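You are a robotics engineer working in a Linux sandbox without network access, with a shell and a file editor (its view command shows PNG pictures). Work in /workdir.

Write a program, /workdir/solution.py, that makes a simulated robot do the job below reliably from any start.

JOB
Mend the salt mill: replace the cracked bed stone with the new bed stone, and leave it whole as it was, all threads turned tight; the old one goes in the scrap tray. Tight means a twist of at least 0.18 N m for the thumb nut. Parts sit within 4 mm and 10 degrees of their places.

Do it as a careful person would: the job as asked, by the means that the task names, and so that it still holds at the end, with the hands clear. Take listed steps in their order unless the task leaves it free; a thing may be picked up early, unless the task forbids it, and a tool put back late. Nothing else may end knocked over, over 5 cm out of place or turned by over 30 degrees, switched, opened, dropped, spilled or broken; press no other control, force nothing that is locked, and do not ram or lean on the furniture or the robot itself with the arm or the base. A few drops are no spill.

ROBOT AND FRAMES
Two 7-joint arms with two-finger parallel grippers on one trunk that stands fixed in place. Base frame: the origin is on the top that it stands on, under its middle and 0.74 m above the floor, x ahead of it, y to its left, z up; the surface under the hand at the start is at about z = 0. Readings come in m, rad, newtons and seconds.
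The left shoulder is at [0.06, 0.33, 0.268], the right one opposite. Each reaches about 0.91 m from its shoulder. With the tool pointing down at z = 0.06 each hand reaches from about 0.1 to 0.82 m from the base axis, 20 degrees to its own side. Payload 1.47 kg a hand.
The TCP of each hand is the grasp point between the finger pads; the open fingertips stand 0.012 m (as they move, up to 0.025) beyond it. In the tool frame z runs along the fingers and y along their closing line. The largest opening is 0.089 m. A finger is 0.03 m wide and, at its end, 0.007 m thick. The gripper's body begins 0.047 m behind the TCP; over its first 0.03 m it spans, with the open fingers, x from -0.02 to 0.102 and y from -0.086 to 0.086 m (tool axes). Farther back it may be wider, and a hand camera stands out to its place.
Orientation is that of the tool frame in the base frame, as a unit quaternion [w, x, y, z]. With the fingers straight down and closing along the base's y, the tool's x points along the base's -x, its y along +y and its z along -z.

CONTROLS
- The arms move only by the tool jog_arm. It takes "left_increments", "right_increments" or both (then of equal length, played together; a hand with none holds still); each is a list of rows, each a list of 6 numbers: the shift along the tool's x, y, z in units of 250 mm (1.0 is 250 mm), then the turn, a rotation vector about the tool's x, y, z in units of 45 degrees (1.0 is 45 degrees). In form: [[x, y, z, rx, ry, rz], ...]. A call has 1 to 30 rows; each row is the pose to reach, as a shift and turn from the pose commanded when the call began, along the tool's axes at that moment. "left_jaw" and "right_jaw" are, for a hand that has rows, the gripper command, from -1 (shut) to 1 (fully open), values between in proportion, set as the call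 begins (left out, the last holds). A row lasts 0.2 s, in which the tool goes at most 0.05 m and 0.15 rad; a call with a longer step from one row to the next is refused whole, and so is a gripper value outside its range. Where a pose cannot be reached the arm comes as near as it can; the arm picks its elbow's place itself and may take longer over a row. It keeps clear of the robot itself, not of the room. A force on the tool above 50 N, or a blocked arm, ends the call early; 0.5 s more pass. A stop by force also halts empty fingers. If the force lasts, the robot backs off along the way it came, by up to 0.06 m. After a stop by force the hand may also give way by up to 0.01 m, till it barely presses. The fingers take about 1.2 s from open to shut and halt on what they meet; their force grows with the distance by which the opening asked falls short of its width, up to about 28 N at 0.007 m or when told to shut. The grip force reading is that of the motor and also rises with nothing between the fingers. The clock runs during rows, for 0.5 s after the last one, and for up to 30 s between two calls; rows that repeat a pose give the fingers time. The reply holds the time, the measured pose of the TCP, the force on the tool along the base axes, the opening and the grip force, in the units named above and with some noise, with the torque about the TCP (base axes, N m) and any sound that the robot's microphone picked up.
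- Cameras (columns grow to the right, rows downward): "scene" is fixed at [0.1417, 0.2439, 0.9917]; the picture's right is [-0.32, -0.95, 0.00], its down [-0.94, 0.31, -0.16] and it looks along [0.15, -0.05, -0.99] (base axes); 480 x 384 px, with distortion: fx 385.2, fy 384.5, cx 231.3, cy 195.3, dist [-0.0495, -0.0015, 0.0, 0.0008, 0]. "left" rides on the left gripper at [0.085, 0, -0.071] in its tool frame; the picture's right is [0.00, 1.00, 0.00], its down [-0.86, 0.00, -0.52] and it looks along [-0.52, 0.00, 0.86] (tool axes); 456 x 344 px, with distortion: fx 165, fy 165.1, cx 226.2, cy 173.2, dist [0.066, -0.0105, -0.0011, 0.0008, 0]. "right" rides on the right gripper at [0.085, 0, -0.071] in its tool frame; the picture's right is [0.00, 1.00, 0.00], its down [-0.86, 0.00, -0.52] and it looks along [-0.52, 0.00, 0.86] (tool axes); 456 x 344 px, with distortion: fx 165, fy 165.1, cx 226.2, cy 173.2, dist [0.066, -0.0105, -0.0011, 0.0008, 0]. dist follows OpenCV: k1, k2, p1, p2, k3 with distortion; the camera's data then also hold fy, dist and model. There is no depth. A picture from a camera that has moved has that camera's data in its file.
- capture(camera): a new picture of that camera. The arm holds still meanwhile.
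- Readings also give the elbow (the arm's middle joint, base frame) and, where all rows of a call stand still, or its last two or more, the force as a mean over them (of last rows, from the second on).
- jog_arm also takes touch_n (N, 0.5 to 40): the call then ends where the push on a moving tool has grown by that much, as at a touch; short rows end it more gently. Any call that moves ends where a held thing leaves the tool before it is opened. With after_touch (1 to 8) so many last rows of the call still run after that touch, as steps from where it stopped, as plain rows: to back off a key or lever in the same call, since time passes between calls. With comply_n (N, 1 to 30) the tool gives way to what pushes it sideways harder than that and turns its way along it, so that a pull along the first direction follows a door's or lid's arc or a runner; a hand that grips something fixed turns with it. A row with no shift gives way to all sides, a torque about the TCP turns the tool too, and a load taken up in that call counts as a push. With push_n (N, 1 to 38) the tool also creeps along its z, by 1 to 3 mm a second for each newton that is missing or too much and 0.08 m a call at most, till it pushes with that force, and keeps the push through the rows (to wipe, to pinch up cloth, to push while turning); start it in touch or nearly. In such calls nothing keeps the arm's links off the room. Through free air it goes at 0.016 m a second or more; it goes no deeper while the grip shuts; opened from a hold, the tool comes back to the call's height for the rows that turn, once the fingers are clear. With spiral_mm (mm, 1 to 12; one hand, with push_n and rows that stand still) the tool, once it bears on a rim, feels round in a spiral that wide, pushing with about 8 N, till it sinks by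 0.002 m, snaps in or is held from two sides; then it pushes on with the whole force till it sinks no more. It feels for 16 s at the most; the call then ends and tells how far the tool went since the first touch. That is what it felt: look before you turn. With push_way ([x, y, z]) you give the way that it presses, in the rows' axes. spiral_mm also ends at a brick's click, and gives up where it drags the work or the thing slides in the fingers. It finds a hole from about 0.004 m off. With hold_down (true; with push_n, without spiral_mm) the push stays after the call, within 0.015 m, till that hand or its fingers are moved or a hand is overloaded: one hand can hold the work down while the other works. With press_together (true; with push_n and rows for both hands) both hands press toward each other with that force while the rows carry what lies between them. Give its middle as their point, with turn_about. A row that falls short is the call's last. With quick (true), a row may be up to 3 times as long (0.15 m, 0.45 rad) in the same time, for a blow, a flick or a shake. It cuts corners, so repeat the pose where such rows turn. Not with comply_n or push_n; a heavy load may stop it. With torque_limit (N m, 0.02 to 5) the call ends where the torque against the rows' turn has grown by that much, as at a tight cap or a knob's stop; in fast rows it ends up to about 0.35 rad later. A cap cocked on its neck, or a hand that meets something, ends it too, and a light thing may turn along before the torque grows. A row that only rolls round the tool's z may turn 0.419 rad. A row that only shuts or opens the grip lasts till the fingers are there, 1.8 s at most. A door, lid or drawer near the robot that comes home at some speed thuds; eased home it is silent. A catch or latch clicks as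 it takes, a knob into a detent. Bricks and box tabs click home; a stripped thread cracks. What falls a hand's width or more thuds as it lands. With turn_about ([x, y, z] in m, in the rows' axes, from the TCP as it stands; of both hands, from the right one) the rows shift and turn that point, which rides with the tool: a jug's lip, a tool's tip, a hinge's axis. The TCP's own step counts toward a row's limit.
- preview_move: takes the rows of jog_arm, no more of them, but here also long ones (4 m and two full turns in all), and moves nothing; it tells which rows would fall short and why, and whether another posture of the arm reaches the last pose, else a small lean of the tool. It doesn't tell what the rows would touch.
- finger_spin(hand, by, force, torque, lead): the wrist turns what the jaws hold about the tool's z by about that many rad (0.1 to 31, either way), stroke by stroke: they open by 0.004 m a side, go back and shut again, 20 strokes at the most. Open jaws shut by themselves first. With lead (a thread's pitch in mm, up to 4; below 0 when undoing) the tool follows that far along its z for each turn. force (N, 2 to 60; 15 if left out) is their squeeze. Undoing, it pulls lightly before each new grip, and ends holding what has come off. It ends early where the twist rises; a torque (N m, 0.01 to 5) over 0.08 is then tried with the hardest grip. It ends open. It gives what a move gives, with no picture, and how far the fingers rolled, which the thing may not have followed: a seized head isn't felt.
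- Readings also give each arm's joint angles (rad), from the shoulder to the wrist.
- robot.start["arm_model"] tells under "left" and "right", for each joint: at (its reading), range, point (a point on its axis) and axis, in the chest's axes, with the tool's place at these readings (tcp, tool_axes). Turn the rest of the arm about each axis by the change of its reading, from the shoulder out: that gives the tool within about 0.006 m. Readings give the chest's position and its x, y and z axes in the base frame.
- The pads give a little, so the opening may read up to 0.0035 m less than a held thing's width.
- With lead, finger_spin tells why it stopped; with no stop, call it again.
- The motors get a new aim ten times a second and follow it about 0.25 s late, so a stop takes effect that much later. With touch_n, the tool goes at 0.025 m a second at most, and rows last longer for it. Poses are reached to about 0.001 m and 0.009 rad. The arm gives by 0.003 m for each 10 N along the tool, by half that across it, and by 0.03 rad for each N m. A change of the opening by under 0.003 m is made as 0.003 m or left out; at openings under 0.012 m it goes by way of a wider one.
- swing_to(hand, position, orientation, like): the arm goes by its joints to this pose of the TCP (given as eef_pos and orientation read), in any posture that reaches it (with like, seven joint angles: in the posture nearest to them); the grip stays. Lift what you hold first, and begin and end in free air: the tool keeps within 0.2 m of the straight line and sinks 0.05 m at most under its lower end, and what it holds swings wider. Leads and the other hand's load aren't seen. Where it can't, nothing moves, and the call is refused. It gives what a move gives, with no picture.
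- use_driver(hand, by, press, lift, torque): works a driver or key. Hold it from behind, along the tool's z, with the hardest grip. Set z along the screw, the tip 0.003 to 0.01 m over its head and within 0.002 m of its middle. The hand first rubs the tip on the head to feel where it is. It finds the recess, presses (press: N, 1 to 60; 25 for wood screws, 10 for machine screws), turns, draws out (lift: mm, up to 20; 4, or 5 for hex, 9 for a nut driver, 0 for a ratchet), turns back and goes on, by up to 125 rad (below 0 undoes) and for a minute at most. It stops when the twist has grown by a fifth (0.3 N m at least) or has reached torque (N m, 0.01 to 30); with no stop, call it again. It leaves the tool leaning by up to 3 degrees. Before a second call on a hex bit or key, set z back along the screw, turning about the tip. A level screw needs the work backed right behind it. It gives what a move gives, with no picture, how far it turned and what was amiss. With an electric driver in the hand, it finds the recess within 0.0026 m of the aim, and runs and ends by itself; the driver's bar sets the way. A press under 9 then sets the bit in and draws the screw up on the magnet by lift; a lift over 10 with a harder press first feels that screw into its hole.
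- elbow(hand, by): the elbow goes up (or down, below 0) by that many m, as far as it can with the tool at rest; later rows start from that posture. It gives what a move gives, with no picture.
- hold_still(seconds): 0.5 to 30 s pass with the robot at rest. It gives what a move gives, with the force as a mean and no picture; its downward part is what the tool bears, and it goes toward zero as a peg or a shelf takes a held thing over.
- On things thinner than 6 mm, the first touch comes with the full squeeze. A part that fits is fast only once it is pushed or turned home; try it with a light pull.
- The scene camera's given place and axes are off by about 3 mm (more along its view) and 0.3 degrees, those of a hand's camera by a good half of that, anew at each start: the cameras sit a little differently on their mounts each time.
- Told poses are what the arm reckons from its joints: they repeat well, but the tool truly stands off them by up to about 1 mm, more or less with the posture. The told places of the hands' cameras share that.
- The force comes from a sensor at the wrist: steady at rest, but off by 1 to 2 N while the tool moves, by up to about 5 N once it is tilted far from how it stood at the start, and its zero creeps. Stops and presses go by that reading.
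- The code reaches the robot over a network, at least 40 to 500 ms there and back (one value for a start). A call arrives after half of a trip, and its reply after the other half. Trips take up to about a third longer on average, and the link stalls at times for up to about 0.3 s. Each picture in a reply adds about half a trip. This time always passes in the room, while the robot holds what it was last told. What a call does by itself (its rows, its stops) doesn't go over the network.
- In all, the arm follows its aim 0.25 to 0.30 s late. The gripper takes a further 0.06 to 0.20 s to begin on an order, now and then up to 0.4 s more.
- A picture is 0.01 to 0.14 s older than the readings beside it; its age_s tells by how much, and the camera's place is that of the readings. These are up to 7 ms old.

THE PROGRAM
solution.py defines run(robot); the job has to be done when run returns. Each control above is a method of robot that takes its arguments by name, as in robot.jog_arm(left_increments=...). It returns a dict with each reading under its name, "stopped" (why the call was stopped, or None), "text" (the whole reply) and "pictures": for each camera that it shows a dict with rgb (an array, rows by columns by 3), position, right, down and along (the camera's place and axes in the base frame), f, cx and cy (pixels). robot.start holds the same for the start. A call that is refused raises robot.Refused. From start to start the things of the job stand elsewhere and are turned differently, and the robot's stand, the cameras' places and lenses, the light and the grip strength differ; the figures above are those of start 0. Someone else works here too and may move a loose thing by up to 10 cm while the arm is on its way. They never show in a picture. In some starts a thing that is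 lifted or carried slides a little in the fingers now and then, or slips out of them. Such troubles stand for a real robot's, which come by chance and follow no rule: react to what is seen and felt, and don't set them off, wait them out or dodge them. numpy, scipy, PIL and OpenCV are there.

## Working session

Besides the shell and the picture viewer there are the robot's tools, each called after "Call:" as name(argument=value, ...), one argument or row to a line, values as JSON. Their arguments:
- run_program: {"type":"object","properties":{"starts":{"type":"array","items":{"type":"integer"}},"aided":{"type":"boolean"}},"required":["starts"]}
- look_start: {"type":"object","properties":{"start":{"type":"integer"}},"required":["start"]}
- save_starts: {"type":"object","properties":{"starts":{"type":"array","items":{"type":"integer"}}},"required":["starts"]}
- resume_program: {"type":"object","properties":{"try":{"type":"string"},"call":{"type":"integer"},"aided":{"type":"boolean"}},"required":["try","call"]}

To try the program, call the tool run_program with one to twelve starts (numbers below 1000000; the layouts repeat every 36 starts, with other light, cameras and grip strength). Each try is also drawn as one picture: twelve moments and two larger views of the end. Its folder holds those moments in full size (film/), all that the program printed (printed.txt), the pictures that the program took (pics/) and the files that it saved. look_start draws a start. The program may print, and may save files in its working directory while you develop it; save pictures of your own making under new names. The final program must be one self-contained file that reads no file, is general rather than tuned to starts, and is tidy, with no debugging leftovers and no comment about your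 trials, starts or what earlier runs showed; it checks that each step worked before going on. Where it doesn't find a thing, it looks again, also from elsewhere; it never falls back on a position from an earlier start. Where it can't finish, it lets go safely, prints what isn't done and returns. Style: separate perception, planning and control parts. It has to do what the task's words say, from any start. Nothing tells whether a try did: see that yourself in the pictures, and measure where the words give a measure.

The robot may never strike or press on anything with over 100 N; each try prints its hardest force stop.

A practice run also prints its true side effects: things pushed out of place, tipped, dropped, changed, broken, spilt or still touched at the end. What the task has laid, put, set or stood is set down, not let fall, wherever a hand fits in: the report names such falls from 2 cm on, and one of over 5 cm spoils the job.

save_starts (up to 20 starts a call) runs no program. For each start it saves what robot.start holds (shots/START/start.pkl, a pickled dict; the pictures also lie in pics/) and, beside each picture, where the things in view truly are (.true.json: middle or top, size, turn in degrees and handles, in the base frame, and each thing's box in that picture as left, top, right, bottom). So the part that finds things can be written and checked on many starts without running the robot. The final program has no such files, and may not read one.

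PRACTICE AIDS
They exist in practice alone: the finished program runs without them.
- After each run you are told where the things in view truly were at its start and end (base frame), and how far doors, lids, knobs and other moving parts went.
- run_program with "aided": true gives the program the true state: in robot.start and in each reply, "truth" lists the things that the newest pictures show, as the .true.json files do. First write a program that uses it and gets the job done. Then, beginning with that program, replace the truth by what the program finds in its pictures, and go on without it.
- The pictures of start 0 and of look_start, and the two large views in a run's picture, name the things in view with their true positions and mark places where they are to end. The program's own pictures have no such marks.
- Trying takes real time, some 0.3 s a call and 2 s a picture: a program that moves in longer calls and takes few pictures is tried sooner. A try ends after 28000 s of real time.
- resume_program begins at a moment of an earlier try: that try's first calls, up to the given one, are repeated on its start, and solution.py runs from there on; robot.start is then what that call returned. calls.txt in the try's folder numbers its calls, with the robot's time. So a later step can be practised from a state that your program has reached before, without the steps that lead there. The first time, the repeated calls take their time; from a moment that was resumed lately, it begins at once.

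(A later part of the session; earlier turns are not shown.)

```bash
cd /workdir && sed -n 1,360p src/d_control.py
```

```text
# =============================================================================================
# Control: the arms' moves, and the steps of the job
# =============================================================================================


class Mishap(Exception):
    """A step went wrong; a fresh attempt may mend it."""


class OutOfReach(Mishap):
    """The working arm can't do what is needed; the other one may."""


class Arm:
    """One arm's readings and its plain moves."""
    STEP, TURN, ROLL = 0.045, 0.135, 0.40      # in a row: shift, turn, and turn about the tool's own axis

    def __init__(self, robot, side, room):
        self.robot, self.side, self.room = robot, side, room
        self.chain = Chain(robot.start['arm_model'][side], np.array(robot.start['chest position']))
        self.planner = Planner(self.chain, room)
        self.held = None
        self.grasp = None          # the held part's position and axes in the tool's frame
        self.width = None          # of the held part between the pads
        self.tilt = None           # of the hand when it puts the held part down
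        self.idle_twist = 0.0      # the wrist's torque about the vertical, as it read before the last grip
        self.askew = False         # whether the held part has to be put down and taken afresh
        self.read(robot.start)
        self.aim = self.position, self.axes        # the pose commanded, which rows are reckoned from

    def read(self, reply):
        self.position = np.array(reply[f'{self.side}_eef_pos'])
        self.axes = Rotation.from_quat(np.roll(reply[f'{self.side}_orientation'], -1)).as_matrix()
        self.q = np.array(reply[f'{self.side}_joint angles'])
        self.gap = reply[f'{self.side}_finger_gap']
        self.twist = reply[f'{self.side}_wrist_torque'][2]

    @property
    def pose(self):
        return pose_of(self.position, self.axes)

    @property
    def held_place(self):
        position, axes = self.grasp
        return place_of(self.position + self.axes @ position, self.axes @ axes)

    @held_place.setter
    def held_place(self, place):
        self.grasp = (place[:3] - self.position) @ self.axes, self.axes.T @ axes_of(place)

    @property
    def hold(self):
        """The held part's place from the TCP and along the hand's bearing, when the hand leans to put it down."""
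        return place_of(*(attitude([0, 0, 0, 0, self.tilt]) @ own for own in self.grasp))

    @property
    def depth(self):
        """How far the held part then reaches below the TCP."""
        return -placed(SHAPES[self.held].corners[:, 0], self.hold)[:, 2].min()

    def hand(self, gap=None):
        """Balls that cover the hand and the part in it, in the tool's frame."""
        load = [(*self.grasp[0] + self.grasp[1] @ middle, radius) for *middle, radius in (self.held.balls if self.held else ())]
        return np.vstack([hand_balls(self.gap if gap is None else gap), *load])

    def balls(self):
        return self.chain.balls(self.q[None], hand_balls(self.gap))[0]

    def order(self, control, **arguments):
        try:
            reply = getattr(self.robot, control)(**arguments)
        except self.robot.Refused as refusal:
            raise Mishap(f'{control} was refused: {refusal}') from None
        self.read(reply)
        return reply

    def rows(self, poses):
        position, axes = self.aim
        turns = Rotation.from_matrix(axes.T @ attitude(poses)).as_rotvec()
        for before, turn in zip(turns, turns[1:]):
            if np.linalg.norm(turn - before) > np.pi:
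                turn *= 1 - 2 * np.pi / (np.linalg.norm(turn) + 1e-9)
        return np.hstack([(poses[:, :3] - position) @ axes / 0.25, turns / (np.pi / 4)])

    def jog(self, rows, opening=None, **options):
        """Plays rows; tells whether they were stopped. Raises if the held part is gone."""
        options[f'{self.side}_increments'] = rows.tolist()
        if opening is not None:
            options[f'{self.side}_jaw'] = float(np.clip(2 * opening / FULL_OPENING - 1, -1, 1))
        stopped = bool(self.order('jog_arm', **options)['stopped'])
        position, axes = self.aim
        self.settle(position + axes @ rows[-1, :3] * 0.25, axes @ Rotation.from_rotvec(rows[-1, 3:] * np.pi / 4).as_matrix())
        if self.held and self.gap < self.width - 0.005:
            part = self.held
            self.release(part.opening)
            raise Mishap(f'the {part.name} left the fingers')
        return stopped

    def settle(self, position, axes):
        """The pose commanded lies between the one asked for and the one reached, or at the latter after a stop."""
        shift, twist = position - self.position, Rotation.from_matrix(axes @ self.axes.T).as_rotvec()
        self.aim = (self.position + 0.65 * shift * (np.abs(shift) < 0.0015),
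                    Rotation.from_rotvec(0.65 * twist * (np.abs(twist).max() < 0.02)).as_matrix() @ self.axes)

    def follow(self, path, opening=None, step=STEP, **options):
        """Goes along poses at an even pace; tells whether it was stopped."""
        path = np.vstack([pose_of(*self.aim), path])
        path[:, 3] = np.unwrap(path[:, 3])
        legs = np.diff(path, axis=0)
        rows = np.maximum(np.linalg.norm(legs[:, :3], axis=1) / step, np.linalg.norm(legs[:, 3:], axis=1) / self.TURN)
        clock = np.r_[0, np.cumsum(rows + 1e-6)]
        ticks = np.linspace(0, clock[-1], int(clock[-1]) + 2)[1:]
        poses = np.column_stack([np.interp(ticks, clock, column) for column in path.T])
        return any(self.jog(self.rows(some), opening, **options) for some in np.array_split(poses, len(poses) // 29 + 1))

    def is_at(self, pose):
        error = self.pose - pose
        return np.linalg.norm(error[:3]) < 0.003 and max(abs(wrap(error[3])), abs(error[4])) < 0.04

    def arrive(self, pose):
        """Makes up for any lag at the end of a move. The planner is told of a pose that can't be reached."""
        if not self.is_at(pose) and (self.follow(pose, step=0.02) or not self.is_at(pose)):
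            self.planner.bar(pose)
            raise Mishap('the arm fell short of a pose')

    def move(self, path, opening=None, step=STEP):
        """Goes through free air."""
        if self.follow(path, opening, step):
            raise Mishap('the arm was stopped on its way')
        self.arrive(np.atleast_2d(path)[-1])

    def feel(self, pose, force=4.0):
        """Goes gently toward a pose; tells whether it touched something."""
        touched = self.follow(pose, step=0.005, touch_n=force)
        if not touched and np.linalg.norm(self.position - pose[:3]) > 0.006:
            self.planner.bar(pose)
            raise Mishap('the arm fell short of a pose')
        return touched

    def rise(self, z, step=STEP):
        if self.position[2] < z - 0.003:
            self.move(at_height(pose_of(*self.aim), z), step=step)

    def can_follow(self, path):
        try:
            return 'fall short' not in self.robot.preview_move(**{f'{self.side}_increments': self.rows(path).tolist()})['text']
        except self.robot.Refused:
            return False

    def go(self, way, opening=None):
        """Takes a planned way; tells whether the robot made all of it."""
        self.move(way.path, opening)
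        if way.swing is None:
            return True
        try:
            self.order('swing_to', hand=self.side, position=way.swing[:3].tolist(), like=way.posture.tolist(),
                       orientation=np.roll(Rotation.from_matrix(attitude(way.swing)).as_quat(), 1).tolist())
        except Mishap:
            self.planner.bar_swing(self.q, way.posture)
            return False
        self.settle(way.swing[:3], attitude(way.swing))
        if not self.is_at(way.swing):
            raise Mishap('the arm was stopped on its way')
        return True

    def best_way(self, ways):
        """The best of the ways that the robot foresees it can follow, or None. A part is carried low if it can be."""
        ways = sorted(ways, key=lambda way: way.cost + 18 * way.path[:, 2].max() * bool(self.held))
        return next((way for way in ways[:6]
                     if self.can_follow(np.vstack([way.path, way.target]) if way.swing is None else way.path)), None)

    def go_any(self, ways):
        """Takes the best of the ways; tells whether there was one."""
        if way := self.best_way(ways):
            self.go(way)
        return way is not None

    def roll(self, angle, lead=0.0, rate=ROLL, **options):
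        """Turns the upright hand anticlockwise, rising by lead for each turn. Gives the angle made, and any stop."""
        turns = np.linspace(0, angle, int(abs(angle) / rate) + 2)[1:]
        rows = np.outer(turns, [0, 0, -lead / (2 * np.pi) / 0.25, 0, 0, -4 / np.pi])
        q, yaw = self.q, self.pose[3]
        stopped = self.jog(rows, **options)
        roughly = self.chain.forward(q[None])[3][0, :, 2] @ (self.q - q)
        return roughly + wrap(self.pose[3] - yaw - roughly), stopped

    def tighten(self, angle, twist):
        """Turns clockwise in small steps, till the held part bears a twist at rest. Gives the angle made, and whether it does."""
        made = 0.0
        for _ in range(int(angle / 0.06) + 1):
            made += self.roll(-0.06, PITCH)[0]
            if self.twist - self.idle_twist > twist:
                return made, True
        return made, False

    def search_hole(self, force):
        """Presses straight down and feels round until the held part sinks."""
        self.jog(np.zeros((2, 6)), push_n=force, spiral_mm=4, push_way=(-self.aim[1][2]).tolist())
        self.aim = self.position, self.axes

    def grip(self, part, place):
        askew, self.idle_twist = lean_of(place) > LEVEL, self.twist
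        middle, width, self.tilt = part.barrel[0], part.width, part.tilt
        if is_endwise(place, self.pose):
            middle, width, self.tilt = SHAPES[part].middle, part.height, 0.0
        elif askew:
            width, self.tilt = 2 * part.barrel[1], np.clip(righting_tilt(place, self.pose), 0, MOST_TILT)
        self.jog(np.zeros((1, 6)), 0.0)
        if abs(self.gap - width) > 0.0045:
            self.release(part.opening)
            raise Mishap(f'the fingers did not close on the {part.name}')
        self.held, self.width, self.askew, self.held_place = part, self.gap, askew, place
        position, axes = self.grasp
        position[1] = -(axes @ middle)[1]      # the fingers have centred it

    def release(self, opening):
        if self.held:
            self.held, self.room.let_go_at = None, self.held_place
        self.jog(np.zeros((1, 6)), opening)


class Job:
    """The steps of the job. Each checks its own result and raises a Mishap if that is amiss."""
    ATTEMPTS = 7
    TOP_OF_THINGS = 0.07       # the tallest loose thing on the table stays under this height
    THREAD_TURNS = THREAD_LENGTH / PITCH

    def __init__(self, robot):
        self.robot = robot
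        self.room = Room()
        self.arm, self.other = (Arm(robot, side, self.room) for side in ('left', 'right'))
        self.room.feet = [self.arm.chain.foot, self.other.chain.foot]
        self.room.resting_arm = self.other.balls()
        self.eyes = Eyes(self.room)
        self.fitter = None         # the arm that has measured the mill, and so does all work on it
        self.fallen = set()        # parts that may not be upright
        self.overviews = []        # the views that the things were first found in
        self.tried = []            # spots on the table where a part could not be put down
        self.stance = {}           # the hand's yaw that each seat on the mill was emptied with

    def steps(self):
        steps = [('find the things', self.survey), ('measure the mill', self.get_ready)]
        steps += [(f'take the {part.name} off', partial(self.move, part, self.lay_aside))
                  for part in (NUT, CRANK, HOPPER, RUNNER)]
        steps += [(f'scrap the {OLD_STONE.name}', partial(self.move, OLD_STONE, self.scrap))]
        steps += [(f'fit the {part.name}', partial(self.move, part, self.mount)) for part in (NEW_STONE, RUNNER, HOPPER, CRANK)]
        return steps + [(f'screw the {NUT.name} tight', partial(self.move, NUT, self.screw_on)),
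                        ('take the hand clear', self.stand_clear)]

    def attempt(self, step):
        """Does a step, afresh after each mishap; tells whether it is done."""
        for _ in range(self.ATTEMPTS):
            try:
                step()
                return True
            except Mishap as mishap:
                print(f'Mishap: {mishap}.')
                self.back_off()
        return False

    def back_off(self):
        """Straight up, to where the planned ways begin."""
        arm = self.arm
        with suppress(Mishap):
            if arm.held in self.room.places:
                arm.release(NUT.opening)
            arm.rise((arm.held or NUT).hover, step=0.01)

    def give_up(self):
        """Sets down what is held and takes the hand clear."""
        if self.arm.held:
            self.attempt(lambda: self.arm.held and self.lay_aside(self.arm.held))
        if self.arm.held:
            with suppress(Mishap):
                self.arm.feel(at_height(self.arm.pose, 0.02))
                self.arm.release(FULL_OPENING)
        self.attempt(self.stand_clear)

    def stand_clear(self):
        arm = self.arm
        arm.rise(NUT.hover)
        arm.go_any(arm.planner.detours(arm.q, arm.pose, arm.pose, arm.hand()))

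    # ---- getting about, and looking ---------------------------------------------------------

    def swap_arms(self):
        self.arm, self.other = self.other, self.arm
        self.room.resting_arm = self.other.balls()

    def travel(self, targets, hover, ignore=(), extra_cost=0.0, opening=None):
        """Brings the hand to the hover height over the best of the targets, and gives that one."""
        arm = self.arm
        hand = arm.hand(opening)
        for _ in range(6):
            if not np.isfinite(arm.planner.stances(targets, hover, hand, ignore)[0]).any():
                break
            way = arm.best_way(arm.planner.ways(arm.q, arm.pose, targets, hover, hand, ignore, extra_cost))
            if way is None:
                if not arm.go_any(arm.planner.detours(arm.q, arm.pose, targets[0], hand)):
                    arm.go_any(arm.planner.sidesteps(arm.q, arm.pose, hand))
            elif arm.go(way, opening):
                if not arm.is_at(at_height(way.target, hover)):
                    arm.move(at_height(way.target, hover))
                if arm.can_follow(way.target[None]):
                    return way.target
                arm.planner.bar(way.target)
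        raise OutOfReach(f'the {arm.side} arm has no clear way to where it is needed')

    def ways_to_rest(self):
        return self.arm.planner.ways_to_rest(self.arm.q, self.arm.pose, self.other.chain.foot)

    def hand_over(self):
        """Takes the working arm out of the way, and goes on with the other."""
        self.arm.go_any(self.ways_to_rest())
        self.swap_arms()

    def choose_arm(self):
        """Goes on with the arm that has the easier job once the other is out of its way."""
        efforts = []
        for _ in range(2):
            rest = [way.posture for way in self.ways_to_rest()] + [self.arm.q]
            efforts.append(self.other.planner.effort(self.arm.chain.balls(rest[0][None], hand_balls(FULL_OPENING))[0]))
            self.swap_arms()
        if efforts[1] < efforts[0]:
            self.swap_arms()
        self.hand_over()

    def view(self, camera, picture):
        balls = np.vstack([self.arm.balls(), self.other.balls(), self.room.fixed_balls()])
        hand = held = None
        for arm in (self.arm, self.other):
            if arm.side == camera:
                hand = fingers(arm.gap), place_of(arm.position, arm.axes)
                held = arm.held and (SHAPES[arm.held], arm.held_place)
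        return View(picture, self.eyes.errors[camera], balls, hand, held)

    def look(self, camera=None):
        camera = camera or self.arm.side
        return self.view(camera, self.robot.capture(camera=camera)['pictures'][camera])

    def look_round(self, middle):
        """Yields views of the table: of a point from three sides, then of the ground round it."""
        aims = [(middle, self.arm.pose[3] + k * 2 * np.pi / 3 + np.linspace(-0.8, 0.8, 5)) for k in range(3)]
        aims += [(middle + 0.25 * turn_z(k * np.pi / 3)[:2, 0], np.arange(12) * np.pi / 6) for k in range(6)]
        for point, yaws in aims:
            height = 0.38 if self.room.leaflet is None else 0.26
            targets = np.array([[*(point - 0.03 * turn_z(yaw)[:2, 0]), height, yaw, 0.0] for yaw in yaws])
            try:
                self.travel(targets, height, opening=None if self.arm.held else FULL_OPENING)
            except Mishap:
                continue
            yield self.look()

    def survey_views(self):
        """Yields the first pictures, then views all round from where the hands stand, then from farther off."""
        yield [self.view(camera, picture) for camera, picture in self.robot.start['pictures'].items()]
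        for _ in range(2):
            for _ in range(2):
                with suppress(Mishap):
                    self.travel(at_height(self.arm.pose + [[0, 0, 0, 2 * np.pi / 3, 0]], 0.38), 0.38)
```

```bash
cd /workdir && sed -n 360,720p src/d_control.py
```

```text
                    self.travel(at_height(self.arm.pose + [[0, 0, 0, 2 * np.pi / 3, 0]], 0.38), 0.38)
                    yield [self.look()]
            self.swap_arms()
        for _ in range(2):
            yield from ([view] for view in self.look_round(self.arm.chain.foot * [1, 0.3] + [0.2, 0]))
            self.swap_arms()

    def survey(self):
        self.overviews = []
        for views in self.survey_views():
            self.overviews += views
            if self.eyes.survey(self.overviews[-3:]):
                return
        raise Mishap('not all things were found')

    def search(self, find, middle):
        """Looks here, and then round about, until find gives a place."""
        for view in chain([self.look()], self.look_round(middle[:2]), map(self.look, ['scene'])):
            place = find(view)
            if place is not None:
                return place
        raise OutOfReach(f'the {self.arm.side} hand has looked all round in vain')

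    def get_ready(self):
        """Chooses the arm for the work, and measures the mill and that hand's camera in views from all sides."""
        room = self.room
        self.choose_arm()
        self.fitter = arm = self.arm
        self.travel(grasp_poses(NUT, room.places[NUT]), NUT.hover, ['mill'], opening=FULL_OPENING)
        self.eyes.put_mill(self.search(lambda view: self.eyes.find_mill([view]), room.mill))
        target = self.travel(grasp_poses(NUT, room.places[NUT]), NUT.hover, ['mill'])
        views = [self.look()]
        arm.move(at_height(target, SPINDLE_TOP + 0.03))
        low, high = arm.planner.spin_range(arm.q, arm.pose, hand_balls(FULL_OPENING))
        angles = (low + high) / 2 + min(high - low, 1.5 * np.pi) * np.linspace(0.5, -0.5, 4)
        for angle in np.diff(angles, prepend=0.0):
            arm.roll(angle)
            views.append(self.look())
        if not self.eyes.calibrate(views):
            raise Mishap('the mill could not be measured')
        self.eyes.map_table(self.overviews + views)

    # ---- taking parts -----------------------------------------------------------------------

    def find(self, part, view, near):
        return (self.eyes.find_fallen if part in self.fallen else self.eyes.find)(part, view, near)

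    def locate(self, part, near):
        """Looks for a part where it should be, and failing that all about and lying anyhow."""
        def find(view):
            place = self.find(part, view, near)
            if place is None:
                self.fallen.add(part)
                return self.eyes.find_fallen(part, view, near, 0.8)
            return place
        self.room.places[part] = self.search(find, near)

    def locate_tray(self):
        self.room.tray = self.search(lambda view: self.eyes.follow(TRAY, [view], self.room.tray), self.room.tray)

    def move(self, part, put):
        """Brings a part to where it is to go, from wherever an earlier attempt has left it."""
        try:
            for _ in range(5):
                if not self.arm.held:
                    self.take(part)
                if not self.arm.askew:
                    return put(part)
                self.lay_aside(part)
            raise Mishap(f'the {part.name} could not be stood up')
        except OutOfReach:
            if self.arm.held:
                self.lay_aside(part, for_other_arm=True)
            self.hand_over()
            raise

    def go_to_mill(self, targets, hover, extra_cost=0.0, opening=None):
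        if self.arm is not self.fitter:
            raise OutOfReach(f'the {self.fitter.side} arm has to do the work on the mill')
        return self.travel(targets, hover, ['mill'], extra_cost, opening)

    def take(self, part):
        """Lifts a part from wherever it is."""
        arm, room = self.arm, self.room
        if part not in room.places or part in self.fallen and room.is_mounted(part):
            self.fallen.add(part)
            arm.release(FULL_OPENING)
            if abs(arm.pose[4]) > LEVEL:       # a leaning hand looks along the spindle, and can't tell heights on it
                with suppress(Mishap):
                    self.travel(arm.pose[None] * [1, 1, 1, 1, 0], part.hover)
            self.locate(part, room.places.get(part, room.let_go_at))
        try:
            self.take_hold(part)
        except Mishap as mishap:
            if not isinstance(mishap, OutOfReach):
                self.fallen.add(part)
            raise
        if not arm.askew:
            self.fallen.discard(part)
        arm.rise(part.hover, step=0.012 if room.is_on_axis(room.places.pop(part)) else 0.03)

    def take_hold(self, part):
        arm, room = self.arm, self.room
        if room.is_mounted(part):
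            target = self.go_to_mill(grasp_poses(part, room.places[part]), part.hover, opening=part.opening)
            self.stance[part.seat, part.tilt] = target[3]
            arm.move(at_height(target, max(target[2] + 0.03, SPINDLE_TOP + 0.025)))
        else:
            target = self.close_in(part)
        if arm.feel(target, 5.0):
            raise Mishap(f'the fingers met something on their way to the {part.name}')
        if part is NUT and room.is_mounted(part):
            self.unscrew()
        else:
            arm.grip(part, room.places[part])

    def close_in(self, part):
        """Brings the open fingers just over a part on the table, wherever it now is. Gives the pose to grip in."""
        arm, room = self.arm, self.room
        for first in (True, False, False, False, False):
            targets = taking_poses(part, room.places[part])
            try:
                target = self.travel(targets, part.hover, [part], self.onward_cost(part, targets), part.opening)
            except OutOfReach:
                self.drag(part)
                continue
            if first and (target := self.aim_again(part, target, 0.020)) is None:
                continue
            arm.move(at_height(target, self.TOP_OF_THINGS + target[2]))
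            touched = arm.feel(at_height(target, target[2] + 0.03), 5.0)
            if touched:
                arm.rise(part.hover)
            target = self.aim_again(part, target, 0.010)
            if target is not None and not touched:
                arm.move(at_height(target, arm.position[2]))
                return target
            arm.rise(part.hover)
        raise Mishap(f'the {part.name} could not be reached')

    def drag(self, part):
        """Draws a part away from what keeps the open fingers from it, with the shut fingertips on its top."""
        arm, room = self.arm, self.room
        place = room.places[part]
        middle = placed(SHAPES[part].middle[None], place)[0]
        shift = arm.planner.way_out(part, middle)
        top = placed(SHAPES[part].corners[:, 0], place)[:, 2].max()
        share, yaw, tilt = np.array(list(product((0.0, 0.18), np.arange(12) * np.pi / 6, (0.0, 0.35, -0.35)))).T
        targets = np.column_stack([middle[:2] + np.outer(share, shift), np.full(len(yaw), top), yaw, tilt])
        targets[:, :3] -= fingertip(0.0) * attitude(targets)[..., 2]
        target = self.travel(targets, part.hover, [part], 5 * np.abs(tilt) + 20 * share, opening=0.0)
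        arm.move(at_height(target, target[2] + self.TOP_OF_THINGS))
        if arm.feel(at_height(target, target[2] - min(0.035, top - 0.006)), 2.0):
            arm.jog(arm.rows(arm.pose + np.outer(np.linspace(0, 1, 18), [*shift, 0, 0, 0])), push_n=4.0)
            arm.aim = arm.position, arm.axes
        arm.rise(part.hover)
        arm.release(FULL_OPENING)
        self.fallen.add(part)
        self.locate(part, place)

    def aim_again(self, part, target, leeway):
        """Looks at a part. Gives the pose to grip it in, or None if that is too far from the one planned."""
        place = self.find(part, self.look(), self.room.places[part])
        if place is None:
            self.arm.rise(part.hover)
            self.locate(part, self.room.places[part])
            return None
        self.room.places[part] = place
        poses = taking_poses(part, place, target[3:4])
        changes = np.linalg.norm((poses - target)[:, :3], axis=1) + 0.05 * np.abs(wrap(poses - target)[:, 3:]).sum(1)
        return poses[changes.argmin()] if changes.min() < leeway else None

    def seat_poses(self, part, hold):
        """Poses that put a held part on its seat, and a cost for each that favours its turn as it was."""
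        count = part.fits or 24
        turns = wrap(np.arange(count) * 2 * np.pi / count)
        poses = grasp_poses(part, at_height(self.room.mill, part.seat), self.room.mill[3] + turns - hold[3], hold[:3])
        if part in (HOPPER, RUNNER):
            return poses, 3.0 * (np.abs(turns) > 0.1)
        return poses, 0.3 * np.abs(wrap(poses[:, 3] - self.stance.get((part.seat, part.tilt), poses[:, 3])))

    def onward_cost(self, part, grips):
        """For poses that grip a part: what it will then cost to stand it up, or to put it back on the mill as it was."""
        place = self.room.places[part]
        if lean_of(place) > LEVEL:
            tilts = righting_tilt(place, grips)
            return np.where(is_endwise(place, grips), 8.0, 3 * np.abs(tilts - np.clip(tilts, 0, MOST_TILT)))
        if part not in (HOPPER, RUNNER):
            return 0.0
        poses = grasp_poses(part, at_height(self.room.mill, part.seat), self.room.mill[3] + grips[:, 3] - place[3])
        cost, _ = self.arm.planner.stances(poses, part.hover, hand_balls(part.opening), ['mill'])
        return np.minimum(cost, 4.0) + 0.2 * np.abs(wrap(poses[:, 3] - self.stance.get((part.seat, 0.0), 0.0)))

    # ---- putting parts down -----------------------------------------------------------------

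    def check_hold(self, view):
        """Sees how the part lies in the fingers now."""
        arm = self.arm
        seen = self.eyes.find_held(arm.held, view, arm.held_place, arm.pose[3])
        if seen is not None:
            arm.held_place = seen
        return seen is not None

    def set_down(self, target, floor):
        """Lowers the held part until it stands at a height, and lets go of it."""
        arm, part = self.arm, self.arm.held
        down = at_height(target, floor + arm.depth)
        arm.move(at_height(down, down[2] + self.TOP_OF_THINGS))
        if not arm.feel(at_height(down, down[2] - 0.010), 3.0) or arm.position[2] > down[2] + 0.013:
            raise Mishap(f'the {part.name} did not come to stand where it should')
        place = arm.held_place
        self.room.places[part] = place if lean_of(place) > np.pi / 4 else np.r_[place[:2], floor, place[3], 0, 0]
        arm.release(part.opening)
        arm.rise(part.hover)

    def lay_aside(self, part, for_other_arm=False):
        arm = self.arm
        spots, costs = arm.planner.spots(part, (self.other if for_other_arm else self.fitter).chain.foot, self.tried)
        if not len(spots):
            raise Mishap('no free spot is known')
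        yaws = arm.pose[3] + np.arange(6) * np.pi / 3
        middle = placed(SHAPES[part].middle[None], arm.hold)[0]
        targets = np.array([[*spot - (turn_z(yaw) @ middle)[:2], arm.depth, yaw, arm.tilt] for spot in spots for yaw in yaws])
        costs = np.repeat(costs, len(yaws))
        if arm.askew:              # it has to be taken again, with the camera toward its top
            ahead, aside, _ = axes_of(arm.hold)[:, 2]
            again = targets * [1, 1, 1, 1, 0] + [0, 0, 0, np.arctan2(-aside, 0.3 - ahead), 0]
            costs += np.minimum(arm.planner.stances(again, part.hover, hand_balls(part.opening))[0], 20.0)
        target = self.travel(targets, part.hover, extra_cost=costs)
        spot = target[:3] + turn_z(target[3]) @ middle
        self.tried.append(spot[:2])
        view = self.look()
        if not arm.askew:
            self.check_hold(view)
        if not self.eyes.is_bare(view, spot, part.footprint + 0.012):
            raise Mishap('the spot is no longer free')
        self.set_down(target, 0.0)
        self.tried.pop()

    def scrap(self, part):
        arm, room = self.arm, self.room
        targets = grasp_poses(part, at_height(room.tray, TRAY_FLOOR), offset=arm.hold[:3])
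        costs, _ = arm.planner.stances(targets, part.hover, arm.hand(), ['tray'])
        upright = at_height(targets, part.hover) * [1, 1, 1, 1, 0]         # so that the part does not hide the tray
        self.travel(upright, part.hover, extra_cost=costs)
        self.check_hold(self.look())
        self.locate_tray()
        targets = grasp_poses(part, at_height(room.tray, TRAY_FLOOR), offset=arm.hold[:3])
        self.set_down(self.travel(targets, part.hover, ['tray']), TRAY_FLOOR)
        self.locate_tray()
        self.locate(part, room.places.pop(part))
        if not room.is_scrapped(part):
            raise Mishap(f'the {part.name} is not in the tray')

    def lower_on_spindle(self, part, seat):
        """Slides the held part down the spindle until its underside is at a height."""
        arm = self.arm
        targets, costs = self.seat_poses(part, arm.hold)
        yaw = self.go_to_mill(targets, part.hover, costs)[3]
        arm.askew = True           # unless it goes down
        if not self.check_hold(self.look()) or lean_of(arm.held_place) > LEVEL:
            raise Mishap(f'the {part.name} does not lie level in the fingers')
        if part.fits:
            yaw -= wrap(part.fits * (yaw + arm.hold[3] - self.room.mill[3])) / part.fits
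        target = grasp_poses(part, at_height(self.room.mill, seat), [yaw], arm.hold[:3])[0]
        arm.move(at_height(target, SPINDLE_TOP + 0.008 - arm.hold[2]))
        for _ in range(4):
            arm.feel(at_height(target, target[2] - 0.004))
            if arm.position[2] < target[2] + 0.0035:
                return
            arm.search_hole(6.0)
            if arm.position[2] < target[2] + 0.002:
                return
            target[:2] = arm.position[:2]
        raise Mishap(f'the {part.name} did not go down the spindle')

    def mount(self, part):
        self.lower_on_spindle(part, part.seat)
        self.arm.release(part.opening)
        self.arm.rise(part.hover, step=0.025)
        self.locate(part, self.room.let_go_at)
        if not self.room.is_seated(part):
            raise Mishap(f'the {part.name} is not on its seat')

    # ---- the thumb nut ----------------------------------------------------------------------

    def spin_range(self):
        low, high = self.arm.planner.spin_range(self.arm.q, self.arm.pose, hand_balls(NUT.width + 0.010))
        if high - low < 1.0:
            raise Mishap('there is no room to turn the nut')
        return low, high

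    def regrip_nut(self, angle, turns_up):
        """Lets go of the nut, turns the hand and takes the nut again, so many turns above its seat."""
        arm = self.arm
        place = at_height(self.room.mill, NUT.seat + PITCH * np.clip(turns_up, 0, self.THREAD_TURNS))
        arm.release(NUT.width + 0.010)
        arm.roll(angle)
        arm.move(grasp_poses(NUT, place, [arm.pose[3]])[0])
        arm.grip(NUT, place)

    def unscrew(self):
        """Turns the nut off its thread, and ends holding it."""
        arm, turns = self.arm, (self.room.places[NUT][2] - NUT.seat) / PITCH
        while turns < 2.5 * self.THREAD_TURNS:
            low, high = self.spin_range()
            left = 2 * np.pi * max(self.THREAD_TURNS + 0.3 - turns, 0.6)
            stroke = left / np.ceil(left / (high - low))
            self.regrip_nut((low + high - stroke) / 2, turns)
            made, stopped = arm.roll(stroke, PITCH)
            if stopped or made < stroke / 2:
                raise Mishap('the nut could not be turned')
            turns += made / (2 * np.pi)
            self.room.places[NUT][2] = NUT.seat + PITCH * min(turns, self.THREAD_TURNS)
            if turns > self.THREAD_TURNS:
                held_at = arm.pose
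                if not arm.feel(at_height(held_at, held_at[2] + 0.006), 6.0):
                    return
                arm.move(held_at)
        raise Mishap('the nut did not come off')

    def screw_on(self, part):
        """Runs the nut down its thread: fast until it drags, slowly until it resists, then until the twist is measured."""
        arm = self.arm
        self.lower_on_spindle(part, part.seat + THREAD_LENGTH + 0.0007)
        self.room.places[part] = at_height(self.room.mill, part.seat + THREAD_LENGTH)
        strokes = [lambda low: arm.roll(low, PITCH, torque_limit=0.16),
                   lambda low: arm.roll(max(low, -2.8), PITCH, 0.1, torque_limit=0.28),
                   lambda low: arm.tighten(min(-low, 1.6), TIGHT + 0.06)]
        turns = 0.0
        for _ in range(40):
            made, ended = strokes[0](self.spin_range()[0])
            turns, strokes = turns - made / (2 * np.pi), strokes[ended:]
            self.room.places[part][2] = part.seat + PITCH * max(self.THREAD_TURNS - turns, 0)
            if not strokes or turns > 1.5 * self.THREAD_TURNS:
                break
            low, high = self.spin_range()
            self.regrip_nut(high if len(strokes) == 3 else np.clip(low + 3.0, 0, high), self.THREAD_TURNS - turns)
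        arm.release(part.opening)
        if strokes or turns < self.THREAD_TURNS - 1:
            raise Mishap('the nut did not come tight at the end of its thread')
        arm.rise(part.hover)
        self.locate(part, self.room.let_go_at)
        if not self.room.is_seated(part):
            raise Mishap(f'the {part.name} is not on its seat')


def run(robot):
    job = Job(robot)
    steps = job.steps()
    for done, (_, step) in enumerate(steps):
        if not job.attempt(step):
            job.give_up()
            print('Not done:', '; '.join(name for name, _ in steps[done:]))
            return
    print('The mill is mended, and the cracked stone lies in the scrap tray.')
```

```bash
cd /workdir && sed -n 1,300p src/b_see.py
```

```text
# =============================================================================================
# Perception: models of the things, and where they stand in the pictures
# =============================================================================================

# Tones are (warm, rosy, light), on scales that shade hardly changes. Each colour is a tone and
# its spread, reckoned from the table's tone in the same picture, which takes out any cast.
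TONE_AXES = np.float32([[0.6, 0.8, 1 / 3], [0.2, -1.4, 1 / 3], [-0.8, 0.6, 1 / 3]])
OAK = 0.5, 0.03
COLOURS = {
    'table': ((0.0, 0.0, -0.1), (0.06, 0.04, 0.5)),
    'beech': ((0.26, -0.01, 0.0), (0.09, 0.04, 0.6)),
    'walnut': ((0.22, 0.04, -0.65), (0.12, 0.04, 0.4)),
    'black': ((-0.25, 0.04, -1.9), (0.3, 0.1, 0.4)),
    'blue': ((-1.15, 0.08, -0.45), (0.3, 0.08, 0.5)),
    'brass': ((0.85, -0.45, -0.1), (0.22, 0.17, 0.8), (1.0, -0.85, 1.2), (0.35, 0.25, 0.45)),      # matt, and glinting
    'red': ((0.5, 0.85, -0.45), (0.25, 0.22, 0.6)),
    'pink': ((-0.07, 0.27, 0.4), (0.1, 0.07, 0.5)),
    'white': ((-0.5, -0.01, 0.5), (0.11, 0.05, 0.6)),
}


def lathe(profile, colours, sides=32, at=(0.0, 0.0)):
    """Rings of corners along a profile of (radius, z) in mm that runs outward below and inward on top, and their colours.

    A radius below 0 is the half width of a square; a colour of '-' is not known.
    """
    angles = (np.arange(sides) + 0.5 * (sides == 4)) * 2 * np.pi / sides
    circle = np.column_stack([np.cos(angles), np.sin(angles)])
    square = -circle / np.abs(circle).max(1, keepdims=True)
    rings = [np.c_[at + (square if np.min(size) < 0 else circle) * size, np.full(sides, z)] for size, z in profile]
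    return np.array(rings) / 1000, np.resize(colours.split(), len(rings) - 1)


def block(half, bottom, top, colours, at=(0.0, 0.0)):
    return lathe([(0, bottom), (-np.array(half), bottom), (-np.array(half), top), (0, top)], colours, 4, at)


def loft(rings, colours):
    """A closed body through rings of corners."""
    rings = np.array(rings, float)
    first, last = np.broadcast_to(rings[[0, -1]].mean(1, keepdims=True), rings[[0, -1]].shape)
    return np.array([first, *rings, last]), np.resize(colours.split(), len(rings) + 1)


class Shape:
    """A thing's surface: flat facets of one colour each, marks along their edges, and specks spread over them."""

    def __init__(self, spacing, main_colour, *bodies):
        self.spacing, self.main_colour, self.bodies = spacing, main_colour, bodies
        self.berth = 4 * spacing   # guesses at its place that lie nearer together count as one
        corners, colours, edges = [], [], []
        for rings, paints in bodies:
            after = np.roll(rings, -1, 1)
            facet = sum(map(len, corners)) + np.arange(rings[1:, :, 0].size).reshape(len(rings) - 1, -1)
            corners.append(np.stack([rings[:-1], after[:-1], after[1:], rings[1:]], 2).reshape(-1, 4, 3))
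            colours += list(np.repeat(paints, rings.shape[1]))
            first = 0 if np.allclose(rings[0], rings[-1]) else 1
            for edge in ((rings[:-1], rings[1:], facet, np.roll(facet, 1, 1)),
                         (rings[first:-1], after[first:-1], facet[first:], np.roll(facet, 1, 0)[first:])):
                edges += zip(*(chain(*column) for column in edge))
        self.corners, colours = np.concatenate(corners), np.array(colours)
        self.middle = (self.corners.min((0, 1)) + self.corners.max((0, 1))) / 2
        normals = np.cross(self.corners[:, 2] - self.corners[:, 0], self.corners[:, 3] - self.corners[:, 1])
        areas = np.linalg.norm(normals, axis=1)
        self.normals = normals / areas[:, None]
        self.depths = np.sum(self.corners[:, 0] * self.normals, 1)

        marks = [(start + (end - start) * (k + 0.5) / count, (end - start) / count, (one, other))
                 for start, end, one, other in edges
                 for count in [int(np.ceil(np.linalg.norm(end - start) / spacing))] for k in range(count)]
        self.marks, self.runs, self.beside = map(np.array, zip(*marks))
        self.creased = np.prod(self.normals[self.beside], 1).sum(1) < 0.86

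        chance = np.random.default_rng(0)
        self.specks = {}           # for each colour: points that lie in the open, and their facets
        for colour in sorted(set(colours) - {'-'}):
            shares = areas * (colours == colour)
            facets = chance.choice(len(areas), 200, p=shares / shares.sum())
            points = np.einsum('nk,nki->ni', chance.dirichlet([0.8] * 4, len(facets)), self.corners[facets])
            eyes = points + self.normals[facets] + [0, 0, 2.0 * (colour == 'black')]
            bare = (k for k in range(len(facets)) if not self.hides(np.zeros(6), eyes[k], points[k, None])[0])
            bare = list(islice(bare, 60 if colour == main_colour else 24))
            self.specks[colour] = points[bare], facets[bare]
        one, other = self.normals[self.beside.T]
        halo, sight = self.marks + 2 * spacing * (one + other), one - other        # points just off its silhouettes
        rim = chance.permutation(np.flatnonzero(self.creased & np.all(colours[self.beside] == main_colour, 1)))
        rim = (k for k in rim if not self.hides(np.zeros(6), halo[k] + sight[k], halo[k, None] - sight[k])[0])
        rim = list(islice(rim, 80 * (main_colour != 'table')))
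        self.halo = halo[rim], self.beside[rim]

    def raised(self, z):
        return [(rings + [0, 0, z], colours) for rings, colours in self.bodies]

    def facing(self, places, eye, facets=slice(None)):
        own_eye = np.einsum('...i,...ij->...j', eye - places[..., :3], axes_of(places))
        return np.tensordot(own_eye, self.normals[facets], (-1, -1)) > self.depths[facets]

    def hides(self, place, eye, points):
        """Whether it stands between the eye and each of the points."""
        front, axes = self.facing(place, eye), axes_of(place)
        rays, corners = (points - eye) @ axes, self.corners[front] - (eye - place[:3]) @ axes
        rays *= 1 - 0.001 / np.linalg.norm(rays, axis=1, keepdims=True)
        hit = rays @ self.normals[front].T < np.sum(corners[:, 0] * self.normals[front], 1)
        for side in np.cross(corners, np.roll(corners, -1, 1)).transpose(1, 2, 0):
            hit &= rays @ side <= 0
        return hit.any(1)


def bed_stone(colour, hole):
    return Shape(0.004, colour, lathe([(8.5, 0), (28, 0), (28, 20), (8.5, 20), (8.5, 0)], f'{colour} ' * 3 + hole))


def leaflet():
    """Its printed face, known by its white border and by the bare table in front of it."""
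    profile = [(0, 0), (0, 0.001), (LEAFLET_HIGH, LEAFLET_LEAN + 0.001), (LEAFLET_HIGH, LEAFLET_LEAN)]
    shape = Shape(0.015, 'white', loft([[(x, y, z) for z, x in profile] for y in (LEAFLET_HALF, -LEAFLET_HALF)], 'white'))
    front = np.full(len(shape.marks), shape.normals[:, 0].argmin())
    border = np.flatnonzero(np.any(shape.beside == front[:, None], 1))
    inset = np.resize([0.97, 0.92, 0.8], len(border))[:, None]
    apron = np.column_stack([np.resize([-0.008, -0.018, -0.03], 30), np.linspace(-1, 1, 30) * LEAFLET_HALF, np.zeros(30)])
    shape.specks = {'white': (shape.middle + inset * (shape.marks[border] - shape.middle), front[border]), 'table': (apron, front[:30])}
    shape.berth = 0.12
    shape.halo = shape.middle + (2.05 - inset) * (shape.marks[border] - shape.middle), shape.beside[border]
    return shape


SHAPES = {
    NUT: Shape(0.003, 'brass', lathe([(2.7, 0), (7, 0), (7, 5.5), (13.8, 5.5), (13.8, 16), (2.7, 16), (2.7, 0)],
                                     'brass ' * 5 + '-', 24)),
    CRANK: Shape(0.004, 'black', lathe([(-4.65, 0), (12, 0), (12, 11.2), (-4.65, 11.2), (-4.65, 0)], 'black ' * 3 + '-', 24),
                 block((33.5, 7), 2, 8, 'black', (43.5, 0)),
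                 lathe([(0, 8), (8, 8), (11, 14), (11, 30), (7, 36), (0, 36)], 'red', 16, (70, 0))),
    HOPPER: Shape(0.007, 'beech', lathe([(34.5, 0), (38.5, 0), (38.5, 44.7), (28.1, 50.2), (28.2, 61), (24.5, 61),
                                         (12.5, 44.6), (34.5, 42), (34.5, 0)], 'beech ' * 6 + '- -')),
    RUNNER: Shape(0.004, 'pink', lathe([(-7.3, 0), (27.4, 0.5), (27.6, 18.7), (-8.3, 20), (-6, 17), (-6, 1.5), (-7.3, 0)],
                                       'pink ' * 4 + '- -')),
    OLD_STONE: bed_stone('table', 'black'),
    NEW_STONE: bed_stone('white', '-'),
}
BASE = Shape(0.005, 'blue', block((75, 60), 0, 6, '- walnut -'), block((52, 52), 6, 25, '- blue blue'))
MILL = Shape(0.007, 'blue', *BASE.bodies, *chain(*(SHAPES[part].raised(part.seat) for part in (HOPPER, CRANK, NUT))))
TRAY = Shape(0.008, 'white', lathe([(0, 0), (-55, 0), (-60, 20), (-56.7, 20), (-51, 4), (0, 4)], 'white', 4))
LEAFLET = leaflet()


def fingers(gap):
    """Both fingers and the palm, in the tool's frame."""
    half, tip = gap / 2, fingertip(gap)
    levels = [(-0.056, 0.004, 0.050, 0.02), (tip - 0.048, half + 0.002, half + 0.028, 0.016),
              (tip - 0.032, half, half + 0.015, 0.016), (tip + 0.001, half, half + 0.008, 0.016)]
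    finger = np.array([[(x, inner, z), (x, outer, z), (-x, outer, z), (-x, inner, z)] for z, inner, outer, x in levels])
    return Shape(1.0, '-', loft(finger, '-'), loft(finger * [-1, -1, 1], '-'), block((28, 70), -120, -47, '-'))


Edges = namedtuple('Edges', 'marks pixels normals offsets lengths strengths')


class View:
    """A picture, the camera that took it, and what of the robot stands in its way."""
    COARSE = 4                     # pixels in a cell of a mask

    def __init__(self, picture, error, balls, hand=None, held=None):
        self.told = np.array(picture['position']), np.column_stack([picture[axis] for axis in ('right', 'down', 'along')])
        self.error = error         # of the camera's mount: a shift and a turn in its own axes, shared by all its views
        self.focal = np.array([picture['f'], picture.get('fy', picture['f'])])
        self.centre, self.warp = np.array([picture['cx'], picture['cy']]), np.array(picture.get('dist', np.zeros(5)))
        self.balls = balls[np.linalg.norm(balls[:, :3] - self.eye, axis=1) > (0.2 if hand else 0.0)]
        self.hand, self.held = ([shape_and_place] if shape_and_place else [] for shape_and_place in (hand, held))
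        rgb = np.float32(picture['rgb'])
        self.size = np.array(rgb.shape[1::-1])
        self.ground = self.ground_points()
        self.contrasts = rgb @ (TONE_AXES * np.float32([2.0, 2.0, 1.0]))
        rgb = cv2.GaussianBlur(rgb, (0, 0), 0.7)
        self.tones = np.log((rgb + 8) / (310 - rgb)) @ TONE_AXES
        self.tones -= self.table_tone()
        self.likenesses = {}

    @property
    def eye(self):
        position, axes = self.told
        return position + axes @ self.error[:3]

    def pixels(self, points, error=None):
        """Where points show in the picture; far outside of it if they are not in front."""
        position, axes = self.told
        error = self.error if error is None else error
        turned = axes @ Rotation.from_rotvec(error[3:]).as_matrix()
        x, y, z = turned.T @ (points.reshape(-1, 3) - position - axes @ error[:3]).T
        x, y = np.clip([x, y] / np.maximum(z, 1e-4), -1.7, 1.7)
        k1, k2, p1, p2, k3 = self.warp
        square = x * x + y * y
        gain = 1 + square * (k1 + square * (k2 + square * k3)) + 2 * (p1 * y + p2 * x)
        pixels = np.stack([x * gain + p2 * square, y * gain + p1 * square], -1) * self.focal + self.centre
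        return pixels.reshape(points.shape[:-1] + (2,))

    def ground_points(self):
        """Where the ray of each cell of the picture meets the table's plane, or ends far off."""
        position, axes = self.told
        cells = np.stack(np.meshgrid(*(np.arange(self.COARSE / 2, size, self.COARSE) for size in self.size)), -1)
        rays = cv2.undistortPoints(((cells - self.centre) / self.focal).reshape(-1, 1, 2), np.eye(3), self.warp)
        rays = np.insert(rays.reshape(cells.shape), 2, 1.0, axis=2) @ axes.T
        return position + rays * position[2] / np.maximum(-rays[..., 2:], position[2] / 3)

    def shows(self, points, others=()):
        """Whether each of the points is in the picture, and hidden neither by the robot nor by the other things."""
        pixels, rays = self.pixels(points), points - self.eye
        shown = np.all((pixels > 1) & (pixels < self.size - 2), 1)
        length = np.linalg.norm(rays, axis=1, keepdims=True)
        centres = self.balls[:, :3] - self.eye
        along = np.clip(rays / length @ centres.T, 0, length)
        shown &= np.all(np.sum(centres ** 2, 1) - along ** 2 > (self.balls[:, 3] + 0.005) ** 2, 1)
        for shape, place in chain(self.hand, others):
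            shown[shown] = ~shape.hides(place, self.eye, points[shown])
        return shown

    def mask(self, others=()):
        """1 for the pixels that show neither the robot nor the other things."""
        cells = self.shows(self.ground.reshape(-1, 3), others).reshape(self.ground.shape[:2])
        return cv2.resize(np.float32(cells), tuple(self.size))

    @staticmethod
    def sample(image, pixels):
        if not pixels.size:
            return np.zeros(pixels.shape[:-1] + image.shape[2:])
        column = np.float32(pixels).reshape(len(pixels), -1, 2)
        return cv2.remap(image, column, None, cv2.INTER_LINEAR).reshape(pixels.shape[:-1] + image.shape[2:])

    def table_tone(self):
        """The commonest oak-like tone where the table's plane shows."""
        points = self.ground.reshape(-1, 3)
        points = points[self.shows(points) & (np.linalg.norm(points, axis=1) < 1.0)]
        tone = np.array([*OAK, -0.6])
        for spread in (0.12, 0.08, 0.06, 0.06) if len(points) > 100 else ():
            tones = self.sample(self.tones, self.pixels(points))
            weights = np.exp(-0.5 * np.sum(((tones - tone) / [spread, spread, 0.7]) ** 2, 1))
            tone = (weights @ tones + 10 * tone) / (weights.sum() + 10)
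        return tone

    def likeness(self, colour):
        """For each pixel, from 0 to 1: how far it has this colour rather than the table's, white or any other."""
        if colour not in self.likenesses:
            odds = {name: sum(np.exp(-0.5 * np.sum(((self.tones - tone) / spread) ** 2, 2))
                              for tone, spread in np.float32(COLOURS[name]).reshape(-1, 2, 3))
                    for name in {colour, 'table', 'white'}}
            self.likenesses[colour] = odds[colour] / (sum(odds.values()) + 0.02)
        return self.likenesses[colour]

    def resemblance(self, shape, places, mask):
        """For many places, from -1 to 1: how far a shape's colours show there, and stop at its silhouette."""
        def mean(image, points, counted):
            return np.sum(counted * self.sample(image * mask, self.pixels(placed(points, places))), 1) / (counted.sum(1) + 0.5)
        inside = [mean(self.likeness(colour) - 0.3, points, shape.facing(places, self.eye, facets))
                  for colour, (points, facets) in shape.specks.items()]
        weights = [2.0 if colour == shape.main_colour else 1.0 for colour in shape.specks]
        points, facets = shape.halo
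        outside = 1.5 * mean(self.likeness(shape.main_colour), points, shape.facing(places, self.eye, facets).sum(2) == 1)
        return np.average(inside, 0, weights) - outside

    def outline(self, shape, place, others):
        """The marks of a shape that should show as edges: on its silhouette, and on its creases."""
        facing = shape.facing(place, self.eye)[shape.beside]
        marks = np.flatnonzero(facing.any(1) & (shape.creased | ~facing.all(1)))
        points = placed(shape.marks[marks], place)
        return marks[self.shows(points, [(shape, place), *others])]

    def edges(self, shape, place, reach, others):
        """Looks across a shape's outline, so many pixels to either side, for the picture's own edges.

        Gives the marks, the edges' pixels and normals, how far off they lie, the length of each, and its strength.
        """
        marks = self.outline(shape, place, others)
        if not len(marks):
            return None
        pixels = self.pixels(placed(shape.marks[marks], place))
        runs = self.pixels(placed(shape.marks[marks] + shape.runs[marks], place)) - pixels
        lengths = np.linalg.norm(runs, axis=1) + 1e-6
        normals = runs[:, ::-1] * [1, -1] / lengths[:, None]
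        steps = np.arange(-reach - 1.5, reach + 1.6, 0.5)
        across = pixels[:, None] + steps[:, None] * normals[:, None]
        strips = np.mean([self.sample(self.contrasts, across + share * runs[:, None]) for share in (-0.33, 0, 0.33)], 0)
        slopes = np.linalg.norm(strips[:, 4:] - strips[:, :-4], axis=2) / (strips[..., 2].mean(1, keepdims=True) + 30)
        before, here, after = slopes[:, :-2], slopes[:, 1:-1], slopes[:, 2:]
        appeal = np.sqrt(here) * (here >= np.maximum(before, after)) * np.exp(-(steps[3:-3] / reach) ** 2)
        best = np.arange(len(marks)), appeal.argmax(1)
        offsets = steps[3:-3][best[1]] + 0.25 * ((after - before) / (2 * here - before - after + 1e-9))[best].clip(-1, 1)
        strengths = (here ** 2 / (here ** 2 + 0.12 ** 2) * (appeal > 0))[best]
        return Edges(shape.marks[marks], pixels + offsets[:, None] * normals, normals, offsets, lengths, strengths)


def fit(shape, place, slack, views, others=(), reaches=(5, 3, 2, 2), mount_slack=np.zeros((0, 6))):
    """Moves a shape from a place till its outline lies on the views' edges.

    slack: rows of the likely changes of the place. With mount_slack, the error of the camera's mount is found too.
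    """
    changes, start = block_diag(slack, mount_slack), np.r_[place, np.zeros(6)]
    amounts = np.zeros(len(changes))
    for reach in reaches:
        state = start + amounts @ changes
        rows = [np.zeros((0, len(changes) + 2))]
        for view in views:
```

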